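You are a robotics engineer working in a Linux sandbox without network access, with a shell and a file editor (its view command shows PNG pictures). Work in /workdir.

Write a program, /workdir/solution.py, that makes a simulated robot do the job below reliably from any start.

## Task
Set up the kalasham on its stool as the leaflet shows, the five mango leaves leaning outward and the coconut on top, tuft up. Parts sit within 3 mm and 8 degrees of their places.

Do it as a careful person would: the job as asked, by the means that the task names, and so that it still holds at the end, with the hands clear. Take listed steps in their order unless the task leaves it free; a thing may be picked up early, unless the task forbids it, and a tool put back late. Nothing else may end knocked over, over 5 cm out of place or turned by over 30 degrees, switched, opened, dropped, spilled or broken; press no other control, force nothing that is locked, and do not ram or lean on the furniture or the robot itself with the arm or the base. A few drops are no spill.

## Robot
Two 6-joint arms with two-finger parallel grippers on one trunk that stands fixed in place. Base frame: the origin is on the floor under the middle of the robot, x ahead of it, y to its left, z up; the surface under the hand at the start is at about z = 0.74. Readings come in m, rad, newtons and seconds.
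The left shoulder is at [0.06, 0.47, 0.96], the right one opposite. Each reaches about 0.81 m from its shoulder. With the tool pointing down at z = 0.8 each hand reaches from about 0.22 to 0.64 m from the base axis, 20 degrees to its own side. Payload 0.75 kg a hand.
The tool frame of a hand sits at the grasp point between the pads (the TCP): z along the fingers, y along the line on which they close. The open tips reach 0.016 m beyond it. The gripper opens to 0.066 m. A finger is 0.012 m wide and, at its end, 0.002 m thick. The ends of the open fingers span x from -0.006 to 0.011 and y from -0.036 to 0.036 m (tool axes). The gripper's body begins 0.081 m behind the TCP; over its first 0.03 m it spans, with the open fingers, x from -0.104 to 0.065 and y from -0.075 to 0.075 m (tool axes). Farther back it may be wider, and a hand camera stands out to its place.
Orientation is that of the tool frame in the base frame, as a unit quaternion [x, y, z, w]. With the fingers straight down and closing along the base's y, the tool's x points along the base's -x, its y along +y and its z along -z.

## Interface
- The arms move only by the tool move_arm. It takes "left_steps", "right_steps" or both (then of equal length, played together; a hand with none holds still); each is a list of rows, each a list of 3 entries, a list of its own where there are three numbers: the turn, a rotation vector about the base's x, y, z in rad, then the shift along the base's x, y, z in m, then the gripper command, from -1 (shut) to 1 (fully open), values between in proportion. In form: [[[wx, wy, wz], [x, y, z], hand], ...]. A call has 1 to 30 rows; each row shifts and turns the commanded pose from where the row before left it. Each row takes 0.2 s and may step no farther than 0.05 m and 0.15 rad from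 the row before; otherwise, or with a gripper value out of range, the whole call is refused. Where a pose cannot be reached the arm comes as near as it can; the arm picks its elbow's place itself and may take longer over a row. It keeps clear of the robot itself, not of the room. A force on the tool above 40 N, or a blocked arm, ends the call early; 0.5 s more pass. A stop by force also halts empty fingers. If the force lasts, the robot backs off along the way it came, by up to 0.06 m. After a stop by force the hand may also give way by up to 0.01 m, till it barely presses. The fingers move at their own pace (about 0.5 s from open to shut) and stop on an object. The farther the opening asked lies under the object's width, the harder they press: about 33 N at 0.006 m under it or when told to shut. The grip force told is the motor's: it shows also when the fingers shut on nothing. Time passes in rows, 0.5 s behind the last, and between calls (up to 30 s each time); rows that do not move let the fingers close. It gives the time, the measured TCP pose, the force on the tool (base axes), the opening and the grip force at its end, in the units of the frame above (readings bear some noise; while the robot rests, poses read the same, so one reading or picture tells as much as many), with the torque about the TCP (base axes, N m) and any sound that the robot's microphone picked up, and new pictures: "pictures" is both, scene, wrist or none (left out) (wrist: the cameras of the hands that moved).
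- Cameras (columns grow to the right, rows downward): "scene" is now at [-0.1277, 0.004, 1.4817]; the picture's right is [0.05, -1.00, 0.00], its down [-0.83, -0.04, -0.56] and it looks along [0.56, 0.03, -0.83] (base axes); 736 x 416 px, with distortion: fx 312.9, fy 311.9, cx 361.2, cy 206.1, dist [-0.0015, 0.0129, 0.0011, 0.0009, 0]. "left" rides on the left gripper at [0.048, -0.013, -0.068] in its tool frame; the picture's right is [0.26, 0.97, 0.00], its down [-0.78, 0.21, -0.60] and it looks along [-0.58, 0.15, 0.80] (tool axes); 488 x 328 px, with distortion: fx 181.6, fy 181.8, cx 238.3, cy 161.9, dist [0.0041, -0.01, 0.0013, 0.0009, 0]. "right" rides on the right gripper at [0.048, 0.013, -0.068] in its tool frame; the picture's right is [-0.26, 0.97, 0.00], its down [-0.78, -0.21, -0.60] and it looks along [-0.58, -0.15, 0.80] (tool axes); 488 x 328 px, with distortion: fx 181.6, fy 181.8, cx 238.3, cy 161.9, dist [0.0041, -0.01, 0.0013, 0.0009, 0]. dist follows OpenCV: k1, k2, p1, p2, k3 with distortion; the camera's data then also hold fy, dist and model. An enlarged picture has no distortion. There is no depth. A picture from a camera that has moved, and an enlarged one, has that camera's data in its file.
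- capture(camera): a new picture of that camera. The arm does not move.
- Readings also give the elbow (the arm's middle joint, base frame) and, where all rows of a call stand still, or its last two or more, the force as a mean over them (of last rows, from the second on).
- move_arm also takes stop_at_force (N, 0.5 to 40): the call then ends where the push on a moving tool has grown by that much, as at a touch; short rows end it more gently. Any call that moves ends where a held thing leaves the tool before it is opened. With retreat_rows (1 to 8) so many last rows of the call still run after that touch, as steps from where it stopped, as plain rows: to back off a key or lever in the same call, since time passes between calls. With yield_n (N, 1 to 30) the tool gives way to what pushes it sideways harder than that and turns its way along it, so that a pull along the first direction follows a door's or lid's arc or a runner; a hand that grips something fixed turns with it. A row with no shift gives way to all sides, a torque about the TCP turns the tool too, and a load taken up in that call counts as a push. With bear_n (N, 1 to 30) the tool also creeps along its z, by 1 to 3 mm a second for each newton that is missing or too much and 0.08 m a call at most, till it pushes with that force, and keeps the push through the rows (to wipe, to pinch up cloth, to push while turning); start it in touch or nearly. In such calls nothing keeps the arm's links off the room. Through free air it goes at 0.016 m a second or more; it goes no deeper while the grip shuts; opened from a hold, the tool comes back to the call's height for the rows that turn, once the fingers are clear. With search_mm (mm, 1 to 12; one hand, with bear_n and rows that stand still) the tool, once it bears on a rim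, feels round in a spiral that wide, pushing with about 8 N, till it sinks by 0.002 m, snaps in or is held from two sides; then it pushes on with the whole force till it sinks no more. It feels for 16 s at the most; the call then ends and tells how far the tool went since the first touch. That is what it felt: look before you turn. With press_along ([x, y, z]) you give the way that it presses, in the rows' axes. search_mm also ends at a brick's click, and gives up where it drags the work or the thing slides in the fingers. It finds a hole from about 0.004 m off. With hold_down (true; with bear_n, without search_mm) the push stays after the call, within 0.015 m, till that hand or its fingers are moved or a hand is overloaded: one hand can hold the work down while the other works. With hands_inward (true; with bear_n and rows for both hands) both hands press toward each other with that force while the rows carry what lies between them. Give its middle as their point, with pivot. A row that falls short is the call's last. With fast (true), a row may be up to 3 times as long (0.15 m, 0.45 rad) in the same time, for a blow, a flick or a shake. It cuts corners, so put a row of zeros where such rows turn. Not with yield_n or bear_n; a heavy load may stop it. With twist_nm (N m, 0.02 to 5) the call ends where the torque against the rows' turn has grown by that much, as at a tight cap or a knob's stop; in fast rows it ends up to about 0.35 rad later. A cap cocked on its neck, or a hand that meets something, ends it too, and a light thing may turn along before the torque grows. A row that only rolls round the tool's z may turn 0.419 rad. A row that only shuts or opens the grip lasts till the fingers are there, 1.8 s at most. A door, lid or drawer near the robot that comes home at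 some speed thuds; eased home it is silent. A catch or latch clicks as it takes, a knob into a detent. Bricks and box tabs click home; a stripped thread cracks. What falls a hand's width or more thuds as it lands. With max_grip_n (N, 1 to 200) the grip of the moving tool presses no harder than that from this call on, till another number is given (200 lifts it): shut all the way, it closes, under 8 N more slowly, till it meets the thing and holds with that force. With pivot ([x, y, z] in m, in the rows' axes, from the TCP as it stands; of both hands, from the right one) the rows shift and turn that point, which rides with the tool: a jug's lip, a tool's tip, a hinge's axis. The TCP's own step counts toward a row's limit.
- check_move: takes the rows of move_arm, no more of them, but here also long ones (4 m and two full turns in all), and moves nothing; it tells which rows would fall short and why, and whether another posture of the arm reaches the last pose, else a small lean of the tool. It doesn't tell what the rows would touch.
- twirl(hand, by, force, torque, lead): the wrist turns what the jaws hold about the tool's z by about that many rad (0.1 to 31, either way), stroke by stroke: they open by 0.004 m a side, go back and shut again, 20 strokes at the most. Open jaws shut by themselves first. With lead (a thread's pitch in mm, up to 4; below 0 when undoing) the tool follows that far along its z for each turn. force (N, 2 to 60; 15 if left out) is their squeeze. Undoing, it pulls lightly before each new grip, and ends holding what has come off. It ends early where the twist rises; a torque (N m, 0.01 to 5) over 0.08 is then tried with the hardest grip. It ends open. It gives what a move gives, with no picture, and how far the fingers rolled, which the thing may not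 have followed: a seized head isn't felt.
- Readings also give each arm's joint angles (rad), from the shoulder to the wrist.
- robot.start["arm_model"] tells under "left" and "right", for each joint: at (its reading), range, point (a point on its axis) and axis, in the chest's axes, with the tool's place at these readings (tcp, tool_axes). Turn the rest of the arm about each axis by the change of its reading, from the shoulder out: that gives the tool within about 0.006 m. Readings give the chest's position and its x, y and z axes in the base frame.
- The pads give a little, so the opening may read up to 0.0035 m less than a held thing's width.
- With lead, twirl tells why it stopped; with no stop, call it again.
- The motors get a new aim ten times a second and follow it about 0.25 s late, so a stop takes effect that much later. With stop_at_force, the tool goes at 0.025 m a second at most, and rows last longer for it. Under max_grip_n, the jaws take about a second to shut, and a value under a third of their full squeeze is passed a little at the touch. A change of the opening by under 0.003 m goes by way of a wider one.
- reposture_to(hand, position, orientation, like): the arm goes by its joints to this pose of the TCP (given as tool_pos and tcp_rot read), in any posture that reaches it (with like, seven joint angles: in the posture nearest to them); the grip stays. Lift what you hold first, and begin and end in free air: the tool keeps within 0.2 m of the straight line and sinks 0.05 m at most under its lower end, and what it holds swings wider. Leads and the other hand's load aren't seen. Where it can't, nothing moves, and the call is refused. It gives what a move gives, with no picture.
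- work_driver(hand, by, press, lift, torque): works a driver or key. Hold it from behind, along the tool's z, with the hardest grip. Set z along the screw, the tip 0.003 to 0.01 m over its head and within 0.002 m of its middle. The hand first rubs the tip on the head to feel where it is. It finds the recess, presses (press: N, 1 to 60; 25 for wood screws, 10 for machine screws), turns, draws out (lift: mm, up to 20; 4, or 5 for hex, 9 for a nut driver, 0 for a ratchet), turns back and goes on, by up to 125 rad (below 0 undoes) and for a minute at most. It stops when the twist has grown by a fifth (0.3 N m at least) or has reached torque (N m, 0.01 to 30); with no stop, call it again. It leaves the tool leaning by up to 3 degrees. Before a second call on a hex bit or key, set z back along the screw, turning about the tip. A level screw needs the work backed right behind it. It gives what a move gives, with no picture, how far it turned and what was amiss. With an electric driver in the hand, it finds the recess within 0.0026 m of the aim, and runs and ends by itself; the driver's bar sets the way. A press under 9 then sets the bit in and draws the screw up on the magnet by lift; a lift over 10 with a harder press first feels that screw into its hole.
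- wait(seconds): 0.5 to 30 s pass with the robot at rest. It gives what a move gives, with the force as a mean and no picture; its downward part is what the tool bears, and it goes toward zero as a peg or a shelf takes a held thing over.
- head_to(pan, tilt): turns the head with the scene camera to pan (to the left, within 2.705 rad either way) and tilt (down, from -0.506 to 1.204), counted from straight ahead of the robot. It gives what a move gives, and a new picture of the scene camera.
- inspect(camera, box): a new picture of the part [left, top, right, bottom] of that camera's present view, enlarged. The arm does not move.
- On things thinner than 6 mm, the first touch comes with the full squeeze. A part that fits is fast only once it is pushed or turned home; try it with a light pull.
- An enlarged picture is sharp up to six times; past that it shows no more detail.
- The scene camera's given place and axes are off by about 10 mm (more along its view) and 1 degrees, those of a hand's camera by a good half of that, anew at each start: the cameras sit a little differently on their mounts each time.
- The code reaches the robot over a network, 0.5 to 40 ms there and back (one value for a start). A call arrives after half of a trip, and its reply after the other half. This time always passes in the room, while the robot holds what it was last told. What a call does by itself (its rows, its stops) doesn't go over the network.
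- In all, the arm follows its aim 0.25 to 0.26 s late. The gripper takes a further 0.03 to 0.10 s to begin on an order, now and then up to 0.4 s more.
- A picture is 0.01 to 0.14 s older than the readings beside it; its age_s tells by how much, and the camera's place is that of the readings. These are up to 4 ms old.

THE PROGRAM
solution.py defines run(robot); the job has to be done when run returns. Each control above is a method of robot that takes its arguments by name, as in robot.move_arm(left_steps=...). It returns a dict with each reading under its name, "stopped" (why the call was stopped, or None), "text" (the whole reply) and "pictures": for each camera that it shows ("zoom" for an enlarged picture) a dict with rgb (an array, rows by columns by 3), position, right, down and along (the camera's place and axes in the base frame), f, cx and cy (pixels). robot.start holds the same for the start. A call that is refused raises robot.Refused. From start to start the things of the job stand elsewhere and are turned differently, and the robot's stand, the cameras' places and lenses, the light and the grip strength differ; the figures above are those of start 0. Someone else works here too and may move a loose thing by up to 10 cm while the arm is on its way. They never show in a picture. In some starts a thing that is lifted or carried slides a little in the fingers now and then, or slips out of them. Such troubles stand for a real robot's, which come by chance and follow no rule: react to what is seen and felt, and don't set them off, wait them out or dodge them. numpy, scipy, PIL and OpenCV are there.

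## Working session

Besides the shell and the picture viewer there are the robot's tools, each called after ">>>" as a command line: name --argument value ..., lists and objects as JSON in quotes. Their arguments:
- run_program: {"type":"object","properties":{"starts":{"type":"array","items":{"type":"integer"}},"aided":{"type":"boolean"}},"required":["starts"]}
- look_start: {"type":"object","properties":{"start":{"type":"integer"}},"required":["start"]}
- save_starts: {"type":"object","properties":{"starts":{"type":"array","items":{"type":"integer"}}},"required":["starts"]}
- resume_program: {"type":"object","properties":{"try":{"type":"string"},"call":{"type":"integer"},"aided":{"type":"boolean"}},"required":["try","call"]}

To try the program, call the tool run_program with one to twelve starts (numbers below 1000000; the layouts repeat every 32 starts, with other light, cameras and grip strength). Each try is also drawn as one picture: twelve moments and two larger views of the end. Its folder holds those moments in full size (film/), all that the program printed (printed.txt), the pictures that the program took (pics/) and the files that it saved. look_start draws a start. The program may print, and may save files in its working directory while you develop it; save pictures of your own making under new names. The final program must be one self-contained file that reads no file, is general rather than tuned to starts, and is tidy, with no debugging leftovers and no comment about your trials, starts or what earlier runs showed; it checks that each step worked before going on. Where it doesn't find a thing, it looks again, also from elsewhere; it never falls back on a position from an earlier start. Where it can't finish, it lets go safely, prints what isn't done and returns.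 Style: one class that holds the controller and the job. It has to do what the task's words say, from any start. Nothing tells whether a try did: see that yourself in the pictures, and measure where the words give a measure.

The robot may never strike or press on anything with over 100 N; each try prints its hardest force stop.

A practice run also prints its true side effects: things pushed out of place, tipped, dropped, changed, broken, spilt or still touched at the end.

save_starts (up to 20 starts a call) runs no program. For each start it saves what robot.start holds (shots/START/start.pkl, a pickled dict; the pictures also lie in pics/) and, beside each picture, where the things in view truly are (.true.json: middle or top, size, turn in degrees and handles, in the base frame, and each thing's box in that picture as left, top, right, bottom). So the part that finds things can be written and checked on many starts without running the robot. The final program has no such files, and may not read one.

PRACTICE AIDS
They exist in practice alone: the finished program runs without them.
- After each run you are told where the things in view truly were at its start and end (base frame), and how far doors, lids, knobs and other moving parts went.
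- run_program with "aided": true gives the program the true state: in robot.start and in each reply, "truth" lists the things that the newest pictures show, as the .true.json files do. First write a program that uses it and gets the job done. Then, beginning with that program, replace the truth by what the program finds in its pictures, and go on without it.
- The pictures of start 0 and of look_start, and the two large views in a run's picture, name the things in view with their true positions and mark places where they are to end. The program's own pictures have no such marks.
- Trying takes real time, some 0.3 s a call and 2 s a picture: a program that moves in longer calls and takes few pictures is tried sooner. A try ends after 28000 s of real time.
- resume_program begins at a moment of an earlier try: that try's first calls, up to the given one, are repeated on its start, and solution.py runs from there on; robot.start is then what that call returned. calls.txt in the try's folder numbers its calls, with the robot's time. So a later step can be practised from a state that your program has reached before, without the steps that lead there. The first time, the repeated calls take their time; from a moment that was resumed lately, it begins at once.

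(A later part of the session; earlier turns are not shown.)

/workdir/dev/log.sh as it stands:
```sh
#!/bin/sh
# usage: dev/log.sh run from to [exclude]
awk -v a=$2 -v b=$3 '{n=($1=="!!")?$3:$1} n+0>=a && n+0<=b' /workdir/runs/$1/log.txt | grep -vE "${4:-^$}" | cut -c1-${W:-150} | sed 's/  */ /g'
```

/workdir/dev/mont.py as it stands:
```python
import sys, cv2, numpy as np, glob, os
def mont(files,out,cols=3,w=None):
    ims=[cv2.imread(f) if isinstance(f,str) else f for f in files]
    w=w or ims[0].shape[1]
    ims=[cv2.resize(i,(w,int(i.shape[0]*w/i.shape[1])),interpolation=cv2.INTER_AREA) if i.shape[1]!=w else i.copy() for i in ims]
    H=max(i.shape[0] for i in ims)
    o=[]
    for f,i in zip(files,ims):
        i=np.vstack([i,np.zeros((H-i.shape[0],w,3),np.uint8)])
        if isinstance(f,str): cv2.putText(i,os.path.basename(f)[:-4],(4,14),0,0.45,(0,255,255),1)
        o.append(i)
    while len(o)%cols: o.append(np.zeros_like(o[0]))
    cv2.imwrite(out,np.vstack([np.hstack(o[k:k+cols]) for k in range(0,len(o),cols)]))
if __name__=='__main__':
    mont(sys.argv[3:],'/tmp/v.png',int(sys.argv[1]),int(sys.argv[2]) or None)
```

```bash
cd /workdir && cat src/c_solids.py
```

```text
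# ---------------------------------------------------------------- solids
# A solid is a dict: "distance" (signed, from points in its frame), "edges" (what an eye at a given
# place sees of it: points, tangents and kinds), "skin" (points on it), "middle", "reach" and
# maybe "rough" (how far its outline strays).

PLAIN, GREEN, VEIN = 0, 1, 2
TABLE, FELT = 0.74, 0.749
EMPTY, WIDEST = 0.0004, 0.066
WORK_AREA = np.array([(x, y, z) for x in (0.19, 0.88) for y in (-0.58, 0.58) for z in (TABLE, 0.88)])


def box_distance(P, middle, half):
    d = np.abs(P - middle) - half
    return length(np.maximum(d, 0)) + np.minimum(np.maximum(np.maximum(d[..., 0], d[..., 1]), d[..., 2]), 0)


def box_skin(middle, half, pitch):
    grid = np.meshgrid(*[np.linspace(-h, h, int(2 * h / pitch) + 2) for h in half], indexing='ij')
    P = np.stack(grid, -1).reshape(-1, 3)
    return P[(np.abs(P) > np.array(half) - 1e-9).any(1)] + middle


def resample(line, count):
    line = np.asarray(line, float)
    s = np.r_[0, np.cumsum(length(np.diff(line, axis=0)))]
    return np.column_stack([np.interp(np.linspace(0, s[-1], count), s, c) for c in line.T])


def stroke(line, count, kind=PLAIN):
    """Edge samples along a polyline, without its very ends."""
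    P = resample(line, count + 1)
    return (P[1:] + P[:-1]) / 2, unit(P[1:] - P[:-1]), np.full(count, kind)


def circle(radius, z, count=48, middle=(0, 0, 0)):
    a = np.arange(count) * 2 * np.pi / count
    return radius * heading(a) + z * UP + middle, heading(a + np.pi / 2), np.full(count, PLAIN)


def joined(strokes):
    return tuple(np.concatenate(part) for part in zip(*strokes))


def solid(distance, edges, skin):
    middle = (skin.min(0) + skin.max(0)) / 2
    sparse = skin[np.unique(np.rint(skin / (9 * MM)) @ [1e6, 1e3, 1], return_index=True)[1]]
    return dict(distance=distance, edges=edges, skin=skin, sparse=sparse, middle=middle, reach=length(skin - middle).max(),
                corners=box_skin(middle, skin.max(0) - middle, 9.0))


def lathe(outline, creases, flanks):
    """A turned solid from its closed (r, z) outline, its sharp circles and its smooth outer flanks."""
    outline = np.array(outline, float)
    cell, low = 0.25 * MM, outline[:, 1].min() - 20 * MM
    size = ((outline.max(0) + 20 * MM - [0, low]) / cell).astype(int)
    mask = np.zeros(size[::-1], np.uint8)
    cv2.fillPoly(mask, [np.round((outline - [0, low]) / cell * 16).astype(np.int32)], 1, shift=4)
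    table = (distance_transform_edt(1 - mask) - distance_transform_edt(mask) + mask) * cell

    def distance(P):
        at = np.stack([np.hypot(P[..., 0], P[..., 1]), P[..., 2] - low], -1) / cell
        inside = np.clip(at, 0, size - 1)
        i = np.rint(inside).astype(int)
        return table[i[..., 1], i[..., 0]] + length(at - inside) * cell * 0.7

    fixed = [circle(r, z) for r, z in creases]
    sides = [stroke(np.array(line, float), 120)[:2] for line in flanks]

    def edges(eye):
        found = list(fixed)
        for P, T in sides:
            c = np.clip((P[:, 0] - T[:, 0] * (P[:, 1] - eye[2]) / T[:, 1]) / max(np.hypot(*eye[:2]), 1e-6), -1, 1)
            a = np.arccos(c)
            steps = np.hypot(length(np.diff(P, axis=0)), P[1:, 0] * np.diff(a)) * (np.abs(c[1:] + c[:-1]) < 2)
            s = np.r_[0, np.cumsum(steps)]
            r, z, tr, tz, a = (np.interp(np.arange(MM, s[-1], 2.7 * MM), s, x) for x in (*P.T, *T.T, a))
            for sign in (-1, 1):
                out = heading(bearing(eye) + sign * a)
                points = r[:, None] * out + z[:, None] * UP
                normal = tz[:, None] * out - tr[:, None] * UP
                found.append((points, unit(np.cross(normal, points - eye)), np.full(len(r), PLAIN)))
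        return joined(found)

    ring = resample(np.vstack([outline, outline[:1]]), int(length(np.diff(outline, axis=0)).sum() / (5 * MM)) + 2)
    skin = np.vstack([circle(r, z, int(r * 2 * np.pi / (5 * MM)) + 1)[0] for r, z in ring])
    return solid(distance, edges, skin)


def smooth(points, count=40):
    """A rounded curve through a few (r, z) points."""
    points = np.array(points, float)
    s = np.r_[0, np.cumsum(length(np.diff(points, axis=0)))]
    return CubicSpline(s, points)(np.linspace(0, s[-1], count))


def rectangle(half_x, half_y, z, counts, x=0.0):
    corners = np.array([[-1, -1], [1, -1], [1, 1], [-1, 1], [-1, -1]]) * [half_x, half_y] + [x, 0]
    return [stroke([[*a, z], [*b, z]], counts[i % 2]) for i, (a, b) in enumerate(zip(corners, corners[1:]))]


def make_collar(flange=52.5, under=16.0, deck=19.0, cup=(29.7, 26.4, 24.0), bore=(20.1, 14.0), spigot=22.6,
                at=44.45, half=(4.5, 7.2), top=33.0):
    outline = [(bore[0], 0), (spigot, 0), (spigot, under), (flange, under), (flange, deck), (cup[0], deck),
               (cup[0], cup[2]), (cup[1], cup[2]), bore]
    body = lathe(np.array(outline) * MM,
                 np.array([(flange, under), (flange, deck), (cup[0], cup[2]), (cup[1], cup[2]), (bore[0], 0),
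                           (spigot, 0)]) * MM, [])
    turns = [rot(UP * k * 72 * DEG) for k in range(5)]
    middle, size = np.array([at, 0, (deck + top) / 2]) * MM, np.array([*half, (top - deck) / 2]) * MM
    lines = rectangle(*half, top, (4, 6), at)
    lines += [stroke([(at + i * half[0], j * half[1], deck + 1), (at + i * half[0], j * half[1], top - 1)], 5)
              for i in (-1, 1) for j in (-1, 1)]
    P, T, kind = joined(lines)
    sockets = [(P @ R.T * MM, T @ R.T, kind) for R in turns]

    def distance(P):
        a = wrap(np.arctan2(P[..., 1], P[..., 0]), 72 * DEG)
        r = np.hypot(P[..., 0], P[..., 1])
        folded = np.stack([r * np.cos(a), r * np.sin(a), P[..., 2]], -1)
        return np.minimum(body['distance'](P), box_distance(folded, middle, size))

    skin = np.vstack([body['skin']] + [box_skin(middle, size, 5 * MM) @ R.T for R in turns])
    return solid(distance, lambda eye: joined([body['edges'](eye)] + sockets), skin)


def make_leaf(stem=(1.45, 4.1, 24.8), span=92.8, lean=(29.5, 44.7, 57.6), fold=(0.11, 0.45), vein=0.8,
              widths=(5.5, 9.45, 12.2, 15.75, 17.3, 16.1, 12.9, 7.9, 1.0)):
    """The stem stands on the origin along z; the blade leans toward x, its rims folded up a little."""
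    s = np.linspace(0, 1, 161)
    tilt = np.polyval(np.polyfit([0, 0.5, 1], lean, 2), s) * DEG
    along = np.column_stack([np.sin(tilt), 0 * s, np.cos(tilt)])
    outward = np.cross(EY, along)
    spine = (stem[2] * UP + np.vstack([[0, 0, 0], np.cumsum(along[1:] + along[:-1], 0) * span / 320])) * MM
    half = PchipInterpolator([0, 0.06, 0.125, 0.25, 0.4, 0.55, 0.7, 0.85, 1], widths)(s) * MM
    size = np.array([stem[0], stem[1], stem[2] / 2]) * MM
    grid = np.stack(np.meshgrid(*[np.arange(-40, 130) * MM] * 2, indexing='ij'), -1)
    nearest = cKDTree(spine[:, ::2]).query(grid)[1]

    def surface(i, y):
        return spine[i] + y[:, None] * EY - fold[0] * np.abs(y)[:, None] * outward[i]

    def distance(P):
        cell = np.clip(P[..., ::2] / MM + 40.5, 0, 169).astype(int)
        i = nearest[cell[..., 0], cell[..., 1]]
        d, y = P - spine[i], np.abs(P[..., 1])
        beside = np.maximum(y - half[i], np.abs((d * along[i]).sum(-1)) - 1.2 * MM)
        above = np.abs((d * outward[i]).sum(-1) + fold[0] * np.minimum(y, half[i])) - 0.9 * MM
        blade = np.hypot(np.maximum(above, 0), np.maximum(beside, 0)) + np.minimum(np.maximum(above, beside), 0)
        return np.minimum(blade, box_distance(P, size[2] * UP, size))

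    def edges(eye):
        found = []
        i = np.arange(0, 161, 5)
        for side in (1, -1):
            rim = surface(i, side * half[i])
            normal = outward[i] + side * fold[0] * EY
            facing = np.sign(((rim - eye) * normal).sum(1))
            flank = np.sign((rim - eye) @ EY * side)
            P, T, kind = stroke(rim + (facing * flank)[:, None] * normal * fold[1] * MM, 30, GREEN)
            found.append((P, T * (side * np.interp(np.linspace(0, 160, 30), i, facing))[:, None], kind))
        P, T, kind = stroke(spine[8:140] - vein * MM * outward[8:140], 16, VEIN)
        seen = (unit(eye - P) * np.cross(T, EY)).sum(1) > 0.25
        found.append((P[seen], T[seen], kind[seen]))
        near = np.sign(eye[:2] + 1e-9)
        for corner in (near * [1, -1], near * [-1, 1]):
            found.append(stroke([[*(corner * size[:2]), 3 * MM], [*(corner * size[:2]), 2 * size[2] - MM]], 14))
        foot = near[0] * np.sign(eye[2] + 1e-9) * size[0] * 0.5
        found.append(stroke([[foot, -size[1] * 0.7, 0], [foot, size[1] * 0.7, 0]], 4))
        return joined(found)

    rows = [(i, y) for i in range(0, 161, 5) for y in np.linspace(-half[i], half[i], int(half[i] / (1.5 * MM)) + 2)]
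    blade = surface(*[np.array(column) for column in zip(*rows)])
    stalk = box_skin(size[2] * UP, size, 4 * MM)
    return dict(solid(distance, edges, np.vstack([blade, stalk])), spine=spine, along=along, half=half, blade=blade,
                stalk=stalk)


def make_ring(outer=35.0, inner=30.0, half=11.0, bevel=1.2):
    """The origin is in its middle."""
    outline = [(inner, -half), (outer - bevel, -half), (outer, bevel - half), (outer, half - bevel), (outer - bevel, half),
               (inner, half)]
    creases = [(inner, -half), (inner, half), (outer, bevel - half), (outer, half - bevel)]
    return lathe(np.array(outline) * MM, np.array(creases) * MM, [np.array([(outer, 2 - half), (outer, half - 2)]) * MM])


def make_pot(foot=(26.0, 4.0), belly=(32.2, 39.8, 47.7, 49.9, 45.8, 36.9, 30.1), neck=(27.5, 27.5), lip=34.2,
             mouth=(31.05, 24.5, 91.7), top=99.0):
    side = smooth(np.column_stack([belly + neck, (5, 14, 28, 43, 58, 69, 75, 81, 89)]))
    outline = np.vstack([[(0, 0), (foot[0], 0), foot], side, [(lip, top), (mouth[0], top), mouth[1:], (mouth[1], 78),
                                                               (44, 50), (40, 22), (24, 5), (0, 5)]])
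    return lathe(outline * MM, np.array([(lip, top), (mouth[0], top), mouth[1:]]) * MM, [side * MM])


def make_marigold(radius=43.8, tube=8.0):
    """The origin is in its middle."""
    a = np.linspace(-np.pi, np.pi, 61)
    shape = lathe(np.column_stack([radius + tube * np.cos(a), tube * np.sin(a)]) * MM, [], [])

    def edges(eye):
        P, T, kind = circle(radius * MM, 0, 60)
        out = unit(np.cross(T, P - eye)) * tube * MM
        return joined([(P + out, T, kind), (P - out, T, kind)])

    return dict(shape, edges=edges, rough=0.9 * MM)


def make_coconut(body=(12.4, 24.4, 35.1, 40.9, 40.8, 35.3, 27.6, 17.6), tuft=(14.6, 14.2, 14.1, 14.9), top=(9.5, 136.0),
                 band=(14.9, 103.4)):
    side = smooth(np.column_stack([body + tuft, (0, 8, 21, 38, 53, 68, 81, 93, 103, 113, 123, 130)]), 60)
    outline = np.vstack([[(0, 0)], side, [top, (0, top[1])]])
    return dict(lathe(outline * MM, np.array([band]) * MM, [side * MM]), rough=0.35 * MM)


def make_block(half, middle=(0, 0, 0), pitch=6 * MM):
    half, middle = np.array(half) * MM, np.array(middle) * MM
    lines = []
    for axis in range(3):
        for signs in ([1, 1], [1, -1], [-1, 1], [-1, -1]):
            ends = [middle + half * np.insert(signs, axis, end) for end in (-1, 1)]
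            lines.append(stroke(ends, int(min(2 * half[axis] / pitch, 60)) + 1))
    lines = joined(lines)
    return solid(lambda P: box_distance(P, middle, half), lambda eye: lines, box_skin(middle, half, pitch))


def make_stool(side=144.0, slab=19.5, recess=35.6, depth=6.0):
    """The origin is in the middle of its top."""
    top = make_block((side / 2, side / 2, slab / 2), (0, 0, -slab / 2))
    whole = make_block((side / 2, side / 2, 15), (0, 0, -15))
    lines = joined([top['edges'](None), circle(recess * MM, 0), circle(recess * MM, -depth * MM)])

    def distance(P):
        hollow = np.minimum(recess * MM - length(P[..., :2]), P[..., 2] + depth * MM)
        return np.maximum(whole['distance'](P), hollow)

    return solid(distance, lambda eye: lines, whole['skin'])


# The gripper's parts in the tool's frame, in mm. A finger's y counts from its pad.
FINGER = np.array([(x, y, z) for xs, ys, z in (((-3, 9), (0, 2), 16), ((-29, 35), (2, 25), -52), ((-30, 33), (2, 27), -81))
                   for x in xs for y in ys]) * MM
FINGER_FACES = np.unique(ConvexHull(FINGER).equations.round(6), axis=0)
HOUSING = np.array([((0, 0, -94), (24, 76, 13)), ((48, 0, -78), (17, 23, 13)), ((-65, 0, -124), (39, 24, 24)),
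                    ((0, 0, -163), (34, 32, 58))]) * MM


def finger_distance(P, opening):
    P = np.stack([P[..., 0], np.abs(P[..., 1]) - opening / 2, P[..., 2]], -1)
    return (P @ FINGER_FACES[:, :3].T + FINGER_FACES[:, 3]).max(-1)


@cache
def finger_skin():
    """Points on a finger, close together at its tip."""
    rows = []
    for z in 16 * MM - 97 * MM * np.linspace(0, 1, 17) ** 1.7:
        corners = np.column_stack([np.interp(-z, -FINGER[::4, 2], FINGER[k::4, axis]) for k in (0, 1, 3, 2, 0)
                                   for axis in range(3)]).reshape(5, 3)
        rows += [np.linspace(a, b, int(length(b - a) / (5 * MM - z / 10)) + 1, endpoint=False)
                 for a, b in zip(corners, corners[1:])]
    return np.vstack(rows)


def make_fingers(opening):
    skin = finger_skin() + EY * opening / 2
    return dict(solid(lambda P: finger_distance(P, opening), None, np.vstack([skin, skin * [1, -1, 1]])), halo=2 * MM)


@cache
def make_housing():
    return dict(solid(lambda P: np.min([box_distance(P, *box) for box in HOUSING], 0), None,
                      np.vstack([box_skin(*box, 15 * MM) for box in HOUSING])), halo=5 * MM)


@cache
def gripper_probes(size=16):
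    """Bunches of points on the shut gripper, how each bunch moves as it opens, and the room each point should have."""
    def bunches(P):
        if len(P) <= size:
            return [np.resize(P, (size, 3))]
        P = P[np.argsort(P[:, np.ptp(P, axis=0).argmax()], kind='stable')]
        return bunches(P[:len(P) // 2]) + bunches(P[len(P) // 2:])

    finger = np.array(bunches(finger_skin()))
    housing = np.vstack([bunches(box_skin(*box, 18 * MM)) for box in HOUSING])
    margin = np.interp(-finger[..., 2], [-16 * MM, 0, 70 * MM], [0, 0.7 * MM, 6 * MM])
    return (np.vstack([finger, finger * [1, -1, 1], housing]),
            np.repeat([EY / 2, -EY / 2, 0 * EY], [len(finger), len(finger), len(housing)], 0),
            np.vstack([margin, margin, np.full(housing.shape[:2], 9 * MM)]))


def gripper_room(T, opening, things, cap=14 * MM):
    """For each tool frame, the room that the gripper has beyond what it should have, up to cap."""
    P, moves, margin = gripper_probes()
    apart = np.multiply.outer(np.broadcast_to(opening, len(T)), moves)
    middles = P.mean(1)
    extent = (length(P - middles[:, None]) + margin).max(1)
    at_middles = room(carry(T, middles + apart), things, cap + extent.max())
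    free = np.minimum(at_middles.min(1) - margin.mean(1)[at_middles.argmin(1)], cap)
    i, j = np.nonzero((at_middles - extent < free[:, None]) & (free[:, None] > -6 * MM))
    closer = room(carry(T[i], P[j] + apart[i, j][:, None]), things, cap + margin.max()) - margin[j]
    np.minimum.at(free, i, closer.min(1))
    return free


def make_limb(a, b, radius=36 * MM):
    def distance(P):
        share = np.clip((P - a) @ (b - a) / length(b - a) ** 2, 0, 1)
        return length(P - a - share[..., None] * (b - a)) - radius

    corners = box_skin(0, np.full(3, radius), 1)
    return dict(solid(distance, None, np.vstack([a + corners, b + corners])), halo=5 * MM)


def make_shapes():
    return dict(
        ring=make_ring(), pot=make_pot(), marigold=make_marigold(), collar=make_collar(), leaf=make_leaf(),
        coconut=make_coconut(), stool=make_stool(),
        table=make_block((500, 620, 50), (275, 0, -59), 0.5), wall=make_block((1000, 50, 900), (0, -652, 0), 0.5),
        board=make_block((160, 390, 4.5), (0, 0, -4.5), 12 * MM), rack=make_block((15, 122, 8.5), (20, -260, 8.5)),
        stand=make_ring(34.0, 26.0, 9.0), leaflet=dict(make_block((3, 210, 149), (3, 0, 149), 12 * MM), page=True),
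        trunk=make_block((150, 600, 440), (0, 0, 440), 0.5))


def room(P, things, cap=30 * MM):
    """Distance from each point to the nearest of the things (solid, frame); farther than cap counts as cap."""
    flat = P.reshape(-1, 3)
    columns, out = np.ascontiguousarray(flat.T), np.full(len(flat), cap)
    least, most = columns.min(1, initial=9), columns.max(1, initial=-9)
    for shape, T in things:
        corners = carry(T, shape['corners'])
        low, high = corners.min(0) - cap, corners.max(0) + cap
        if (low > most).any() or (high < least).any():
            continue
        near = np.flatnonzero(((columns > low[:, None]) & (columns < high[:, None])).all(0))
        if len(near):
            out[near] = np.minimum(out[near], shape['distance']((flat.take(near, 0) - T[:3, 3]) @ T[:3, :3]))
    return out.reshape(P.shape[:-1])


def lowered(shape, T, way, things, start=25 * MM):
    """The frame moved along a downward way, from a little above, until the solid rests on one of the things."""
    P = carry(T, shape['skin'])
    P = P[P[:, 2] < P[:, 2].min() + 25 * MM]
    way = way / max(-way[2], 0.3)
    steps = np.arange(-start, 2 * start, 3 * MM)
    gaps = room(P[::len(P) // 200 + 1] + steps[:, None, None] * way, things, 6 * MM).min(1)
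    free = np.flatnonzero((gaps[:-1] > 0) & (gaps[1:] <= 0))
    if not len(free):
        return T
    i = free[np.abs(steps[free]).argmin()]
    return shifted(T, (steps[i] + 3 * MM * gaps[i] / (gaps[i] - gaps[i + 1])) * way)
```

```bash
cd /workdir && F=runs/028_start139/fits; python3 dev/mont.py 2 1400 $F/0281_seeleaf.jpg $F/0284_leaf1.jpg $F/0293_seeleaf.jpg $F/0296_leaf2.jpg $F/0312_seeleaf.jpg $F/0315_leaf3.jpg $F/0330_seeleaf.jpg $F/0333_leaf2.jpg
```

```text
(no output)
```

View /tmp/v.png

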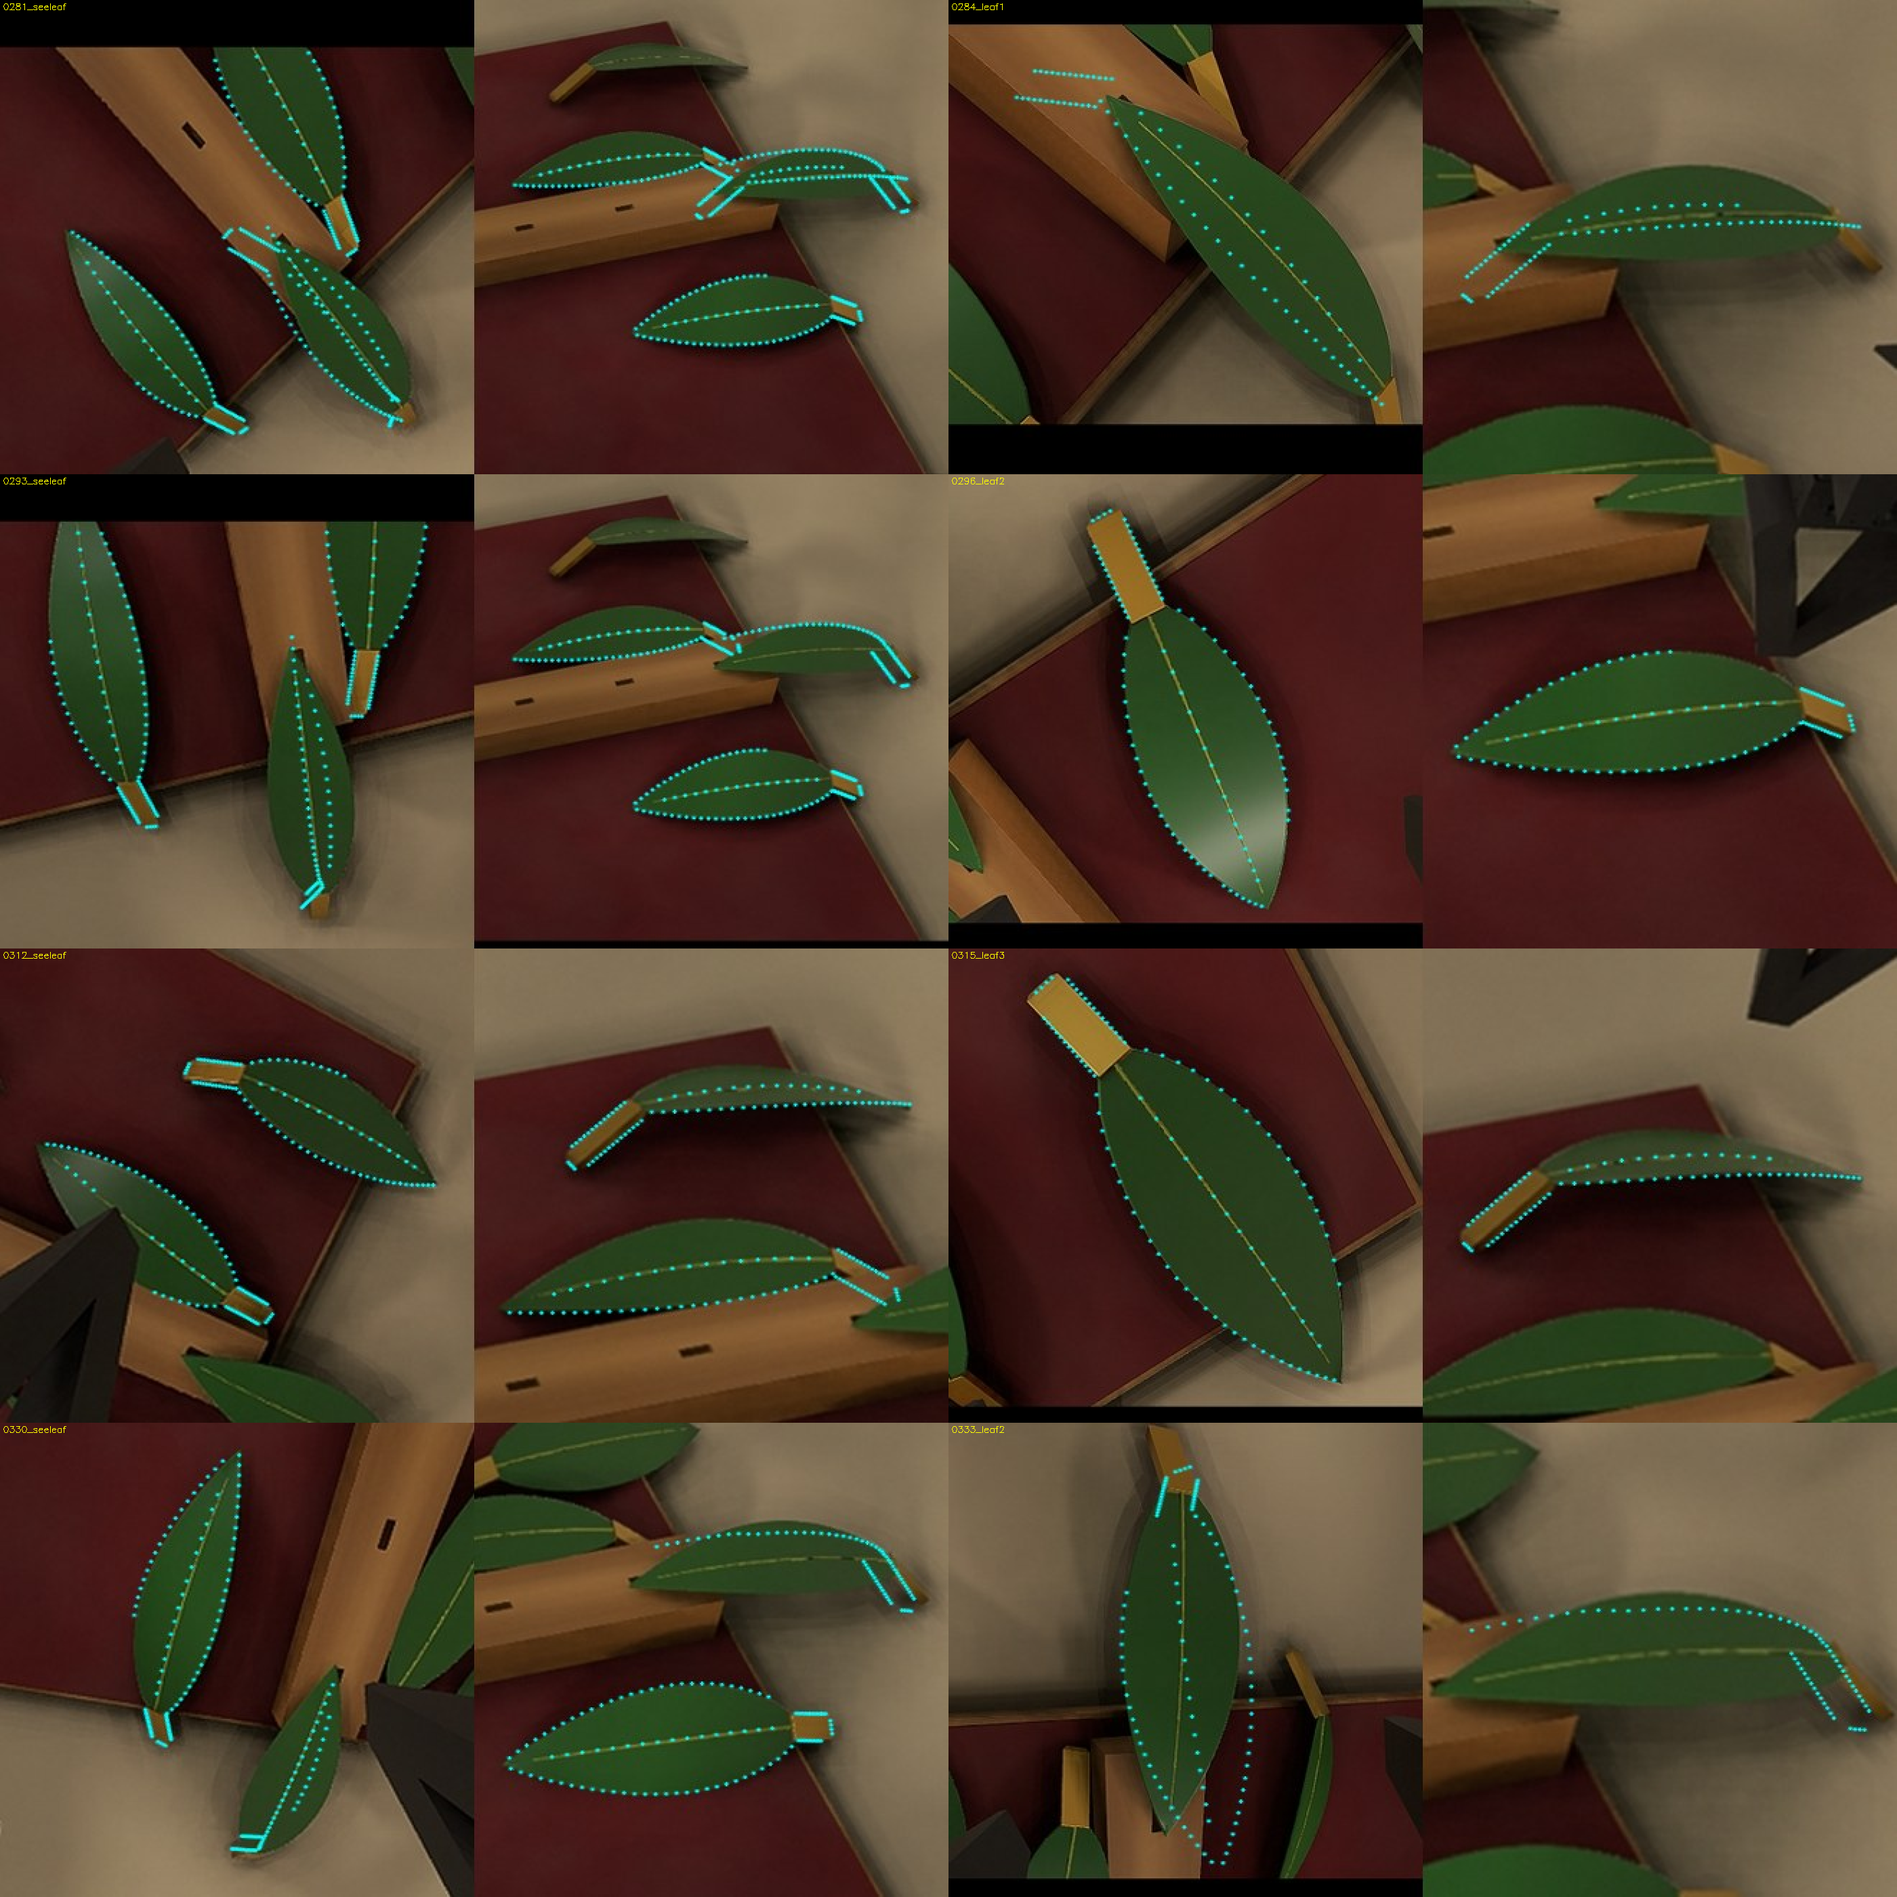

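```bash
cd /workdir && X="fit (pot|stool|ring|marigold|collar)|misfit|posts|review"; dev/log.sh 028_start148 286 320 "$X"; echo; dev/log.sh 028_start148 356 384 "$X"; echo ...; dev/log.sh 028_start148 482 500 "$X"; echo; echo 153; dev/log.sh 028_start153 496 533 "$X"; echo 158;  dev/log.sh 028_start158 289 350 "$X"
```

```text
 290 566s see leaf right ['leaf2 0.83 err[ 1 -1 1] tilt 60/61']
 290 566s approach right leaf2 w34 tip [24. 0. 49.] cost 1.4
 293 574s fit leaf2 0.77 0.82/104 0.85/73 moved 0.7mm 0.7° err[ 1 -1 1] tilt 60/61
 296 580s settle x2 [0.4 0.9 1.1]
 298 584s grip right miss [-1.3 1.3 -0.4] -> [-2. 1.4 -1. ] w 1.6 F 33.2 lean 5
 299 586s grip right miss [-2. 1.4 -1. ] -> [-2.2 1.8 -1. ] w 49.9 F 0.2 lean 5
 300 588s SETBACK Setback: the fingers shut to 2 mm instead of 34.
 306 605s fit leaf3 0.63 0.67/89 0.79/65 moved 2.9mm 4.0° err[-2 2 0] tilt 4/4
 309 613s see leaf right ['leaf2 0.84 err[ 3 -2 -1] tilt 59/60']
 309 613s approach right leaf2 w33 tip [32. 0. 62.] cost 1.4
 312 621s fit leaf2 0.76 0.80/100 0.84/96 moved 2.0mm 2.4° err[ 1 -1 0] tilt 60/60
 315 628s settle x2 [0.7 0.5 1.2]
 317 632s grip right miss [0.1 0.8 1. ] -> [-0.6 1.7 1.3] w 31.7 F 33.2 lean 7
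 320 635s load leaf2 0.85 0.94/43 0.92/28 tries 1 shift [-1.1 0.1 0.9] turn [-1. 3. 2.] w 31.7 err[ 2 -1 -1] tilt 57/60
 320 635s pass right

 360 728s see leaf right ['leaf4 0.80 err[2 0 1] tilt 66/66', 'leaf5 0.42 err[-1 14 17] tilt 66/66']
 360 728s approach right leaf5 w2 tip [ 7. 5. 36.] cost 0.1
 363 740s fit leaf5 0.71 0.91/68 0.64/36 moved 23.7mm 2.8° err[ 2 2 -3] tilt 65/66
 363 740s approach right leaf5 w2 tip [19. 6. 51.] cost 3.3
 366 745s fit leaf5 0.75 0.91/95 0.69/41 moved 2.3mm 1.6° err[ 1 1 -1] tilt 66/66
 368 750s settle x1 [ 0.3 1. -0.3]
 370 754s grip right miss [2. 0.6 1.2] -> [5.9 3.1 5. ] w 0.4 F 33.0 lean 4
 373 757s load leaf5 0.77 0.91/35 0.83/51 tries 1 shift [-0.3 0.5 0.7] turn [-2. -9. 1.] w 0.4 err[1 1 2] tilt 85/83
 374 763s place right leaf5
 375 768s settle x1 [1.3 0.7 3.5]
 382 780s fit leaf5 0.51 0.75/24 0.60/35 0.92/68 0.23/81 moved 5.7mm 6.6° err[-6 1 4] tilt 6/11
!! call 383 stopped in row 1 (right hand): the held thing left the tool; the commanded pose is now the measured one ['heard: thud, thud']
 383 790s SETBACK Setback: the right arm stopped: stopped in row 1 (right hand): the held thing left the tool; the commanded pose is now the measured
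...
 486 1013s see leaf right ['leaf5 0.54 err[-1 4 4] tilt 131/129']
 486 1013s approach right leaf5 w3 tip [ 0. -3. 21.] cost 4.7
 489 1023s fit leaf5 0.59 0.72/62 0.66/62 moved 3.7mm 3.7° err[0 1 2] tilt 129/129
 489 1023s SETBACK Setback: there is no way to grasp the leaf.
 497 1044s fit leaf3 0.53 0.65/90 0.66/33 0.55/25 moved 2.1mm 2.2° err[-5 2 2] tilt 3/4
 497 1044s fit leaf2 0.69 0.79/85 0.71/39 0.75/64 moved 3.4mm 2.1° err[-2 1 1] tilt 2/4
 497 1044s fit leaf4 0.73 0.90/56 0.87/50 0.81/71 moved 1.4mm 2.5° err[ 0 2 -1] tilt 3/4
 497 1044s fit leaf1 0.53 0.53/47 0.44/53 0.82/62 moved 1.7mm 2.3° err[ 1 -1 0] tilt 2/4
 500 1067s see leaf right ['leaf5 0.73 err[1 2 0] tilt 128/129']
 500 1067s SETBACK Setback: there is no way to grasp the leaf.

153
 501 968s see leaf right ['leaf4 0.79 err[1 3 1] tilt 65/66']
 501 968s approach right leaf4 w34 tip [20. 0. 49.] cost 2.9
 505 979s fit leaf4 0.71 0.77/68 0.92/59 moved 3.3mm 0.4° err[4 2 0] tilt 65/66
 507 985s settle x1 [-0.1 0.2 0.4]
 509 989s grip right miss [ 0.8 -0.4 1.3] -> [1.9 0.5 2.6] w 2.3 F 32.5 lean 37
 510 991s grip right miss [1.9 0.5 2.6] -> [0.6 0.2 1.5] w 50.0 F 0.1 lean 37
 511 993s SETBACK Setback: the fingers shut to 2 mm instead of 34.
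 519 1013s fit leaf2 0.65 0.78/89 0.79/28 0.65/69 moved 3.0mm 3.5° err[-3 1 2] tilt 3/4
 519 1013s fit leaf5 0.73 0.90/87 0.82/57 0.65/55 moved 3.3mm 2.7° err[-1 1 0] tilt 3/4
 519 1013s fit leaf3 0.70 0.88/38 0.79/81 0.52/21 moved 2.2mm 2.6° err[ 0 -1 0] tilt 3/4
 519 1013s fit leaf1 0.62 0.88/53 0.52/75 0.74/52 moved 2.9mm 3.0° err[-3 0 1] tilt 3/4
 522 1032s see leaf right ['leaf4 0.77 err[0 2 1] tilt 130/129']
 522 1032s SETBACK Setback: there is no way to grasp the leaf.
 530 1056s fit leaf2 0.67 0.77/89 0.77/35 0.60/33 moved 3.5mm 3.7° err[-3 1 1] tilt 3/4
 530 1056s fit leaf5 0.64 0.86/87 0.71/31 0.56/75 moved 2.4mm 2.1° err[-2 1 1] tilt 2/4
 530 1056s fit leaf3 0.71 0.94/39 0.77/86 0.61/36 moved 2.2mm 2.4° err[ 1 -1 -1] tilt 3/4
 530 1056s fit leaf1 0.63 0.93/54 0.45/49 0.76/58 moved 3.1mm 3.3° err[-3 0 2] tilt 3/4
 533 1076s see leaf right ['leaf4 0.73 err[0 2 1] tilt 131/129']
 533 1076s SETBACK Setback: there is no way to grasp the leaf.
158
 293 588s see leaf right ['leaf2 0.90 err[-1 0 -1] tilt 48/50']
 293 588s approach right leaf2 w34 tip [24. 0. 49.] cost 1.4
 296 600s fit leaf2 0.80 0.83/103 0.88/70 moved 1.5mm 1.8° err[ 0 0 -1] tilt 50/50
 299 607s settle x2 [ 0.6 0.1 -0.7]
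 301 611s grip right miss [ 0.9 -0. -0.2] -> [ 0.7 1.8 -0.8] w 2.5 F 20.6 lean 19
 302 613s grip right miss [ 0.7 1.8 -0.8] -> [ 0.3 1.9 -1.1] w 50.0 F 0.1 lean 19
 303 615s SETBACK Setback: the fingers shut to 2 mm instead of 34.
 311 632s fit leaf4 0.68 0.78/89 0.63/39 0.85/45 moved 3.0mm 3.2° err[-1 1 0] tilt 3/4
 314 649s see leaf right ['leaf3 0.76 err[-2 -1 0] tilt 59/60']
 314 649s approach right leaf3 w34 tip [21. 0. 50.] cost 1.6
 317 659s fit leaf3 0.69 0.75/95 0.74/80 moved 1.0mm 1.8° err[-2 0 1] tilt 60/60
 320 666s settle x2 [0.3 0.2 0.7]
 322 670s grip right miss [ 1.5 -1.8 1.5] -> [ 4.9 -5.5 8.1] w 4.6 F 21.3 lean 8
 323 672s grip right miss [ 4.9 -5.5 8.1] -> [ 5. -4.8 3. ] w 50.3 F 0.1 lean 8
 324 674s SETBACK Setback: the fingers shut to 5 mm instead of 34.
 333 697s fit leaf4 0.62 0.75/88 0.90/42 0.56/55 moved 2.6mm 3.3° err[-1 1 0] tilt 3/4
 336 709s see leaf right ['leaf2 0.88 err[-2 0 1] tilt 66/66']
 336 709s approach right leaf2 w8 tip [ 3. 0. 17.] cost 2.1
 339 718s fit leaf2 0.77 0.81/84 0.87/76 moved 3.2mm 0.4° err[ 0 0 -1] tilt 66/66
 341 722s settle x1 [ 0.5 -0.5 0.8]
 343 726s grip right miss [0.7 0.8 1.8] -> [ 0.1 -0.2 1.4] w 7.2 F 21.2 lean 31
 346 729s load leaf2 0.76 0.94/46 0.77/50 tries 1 shift [ 2.4 -1. 1.9] turn [ 4. -1. -3.] w 7.2 err[-1 1 -2] tilt 66/67
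 349 744s place right leaf2
```

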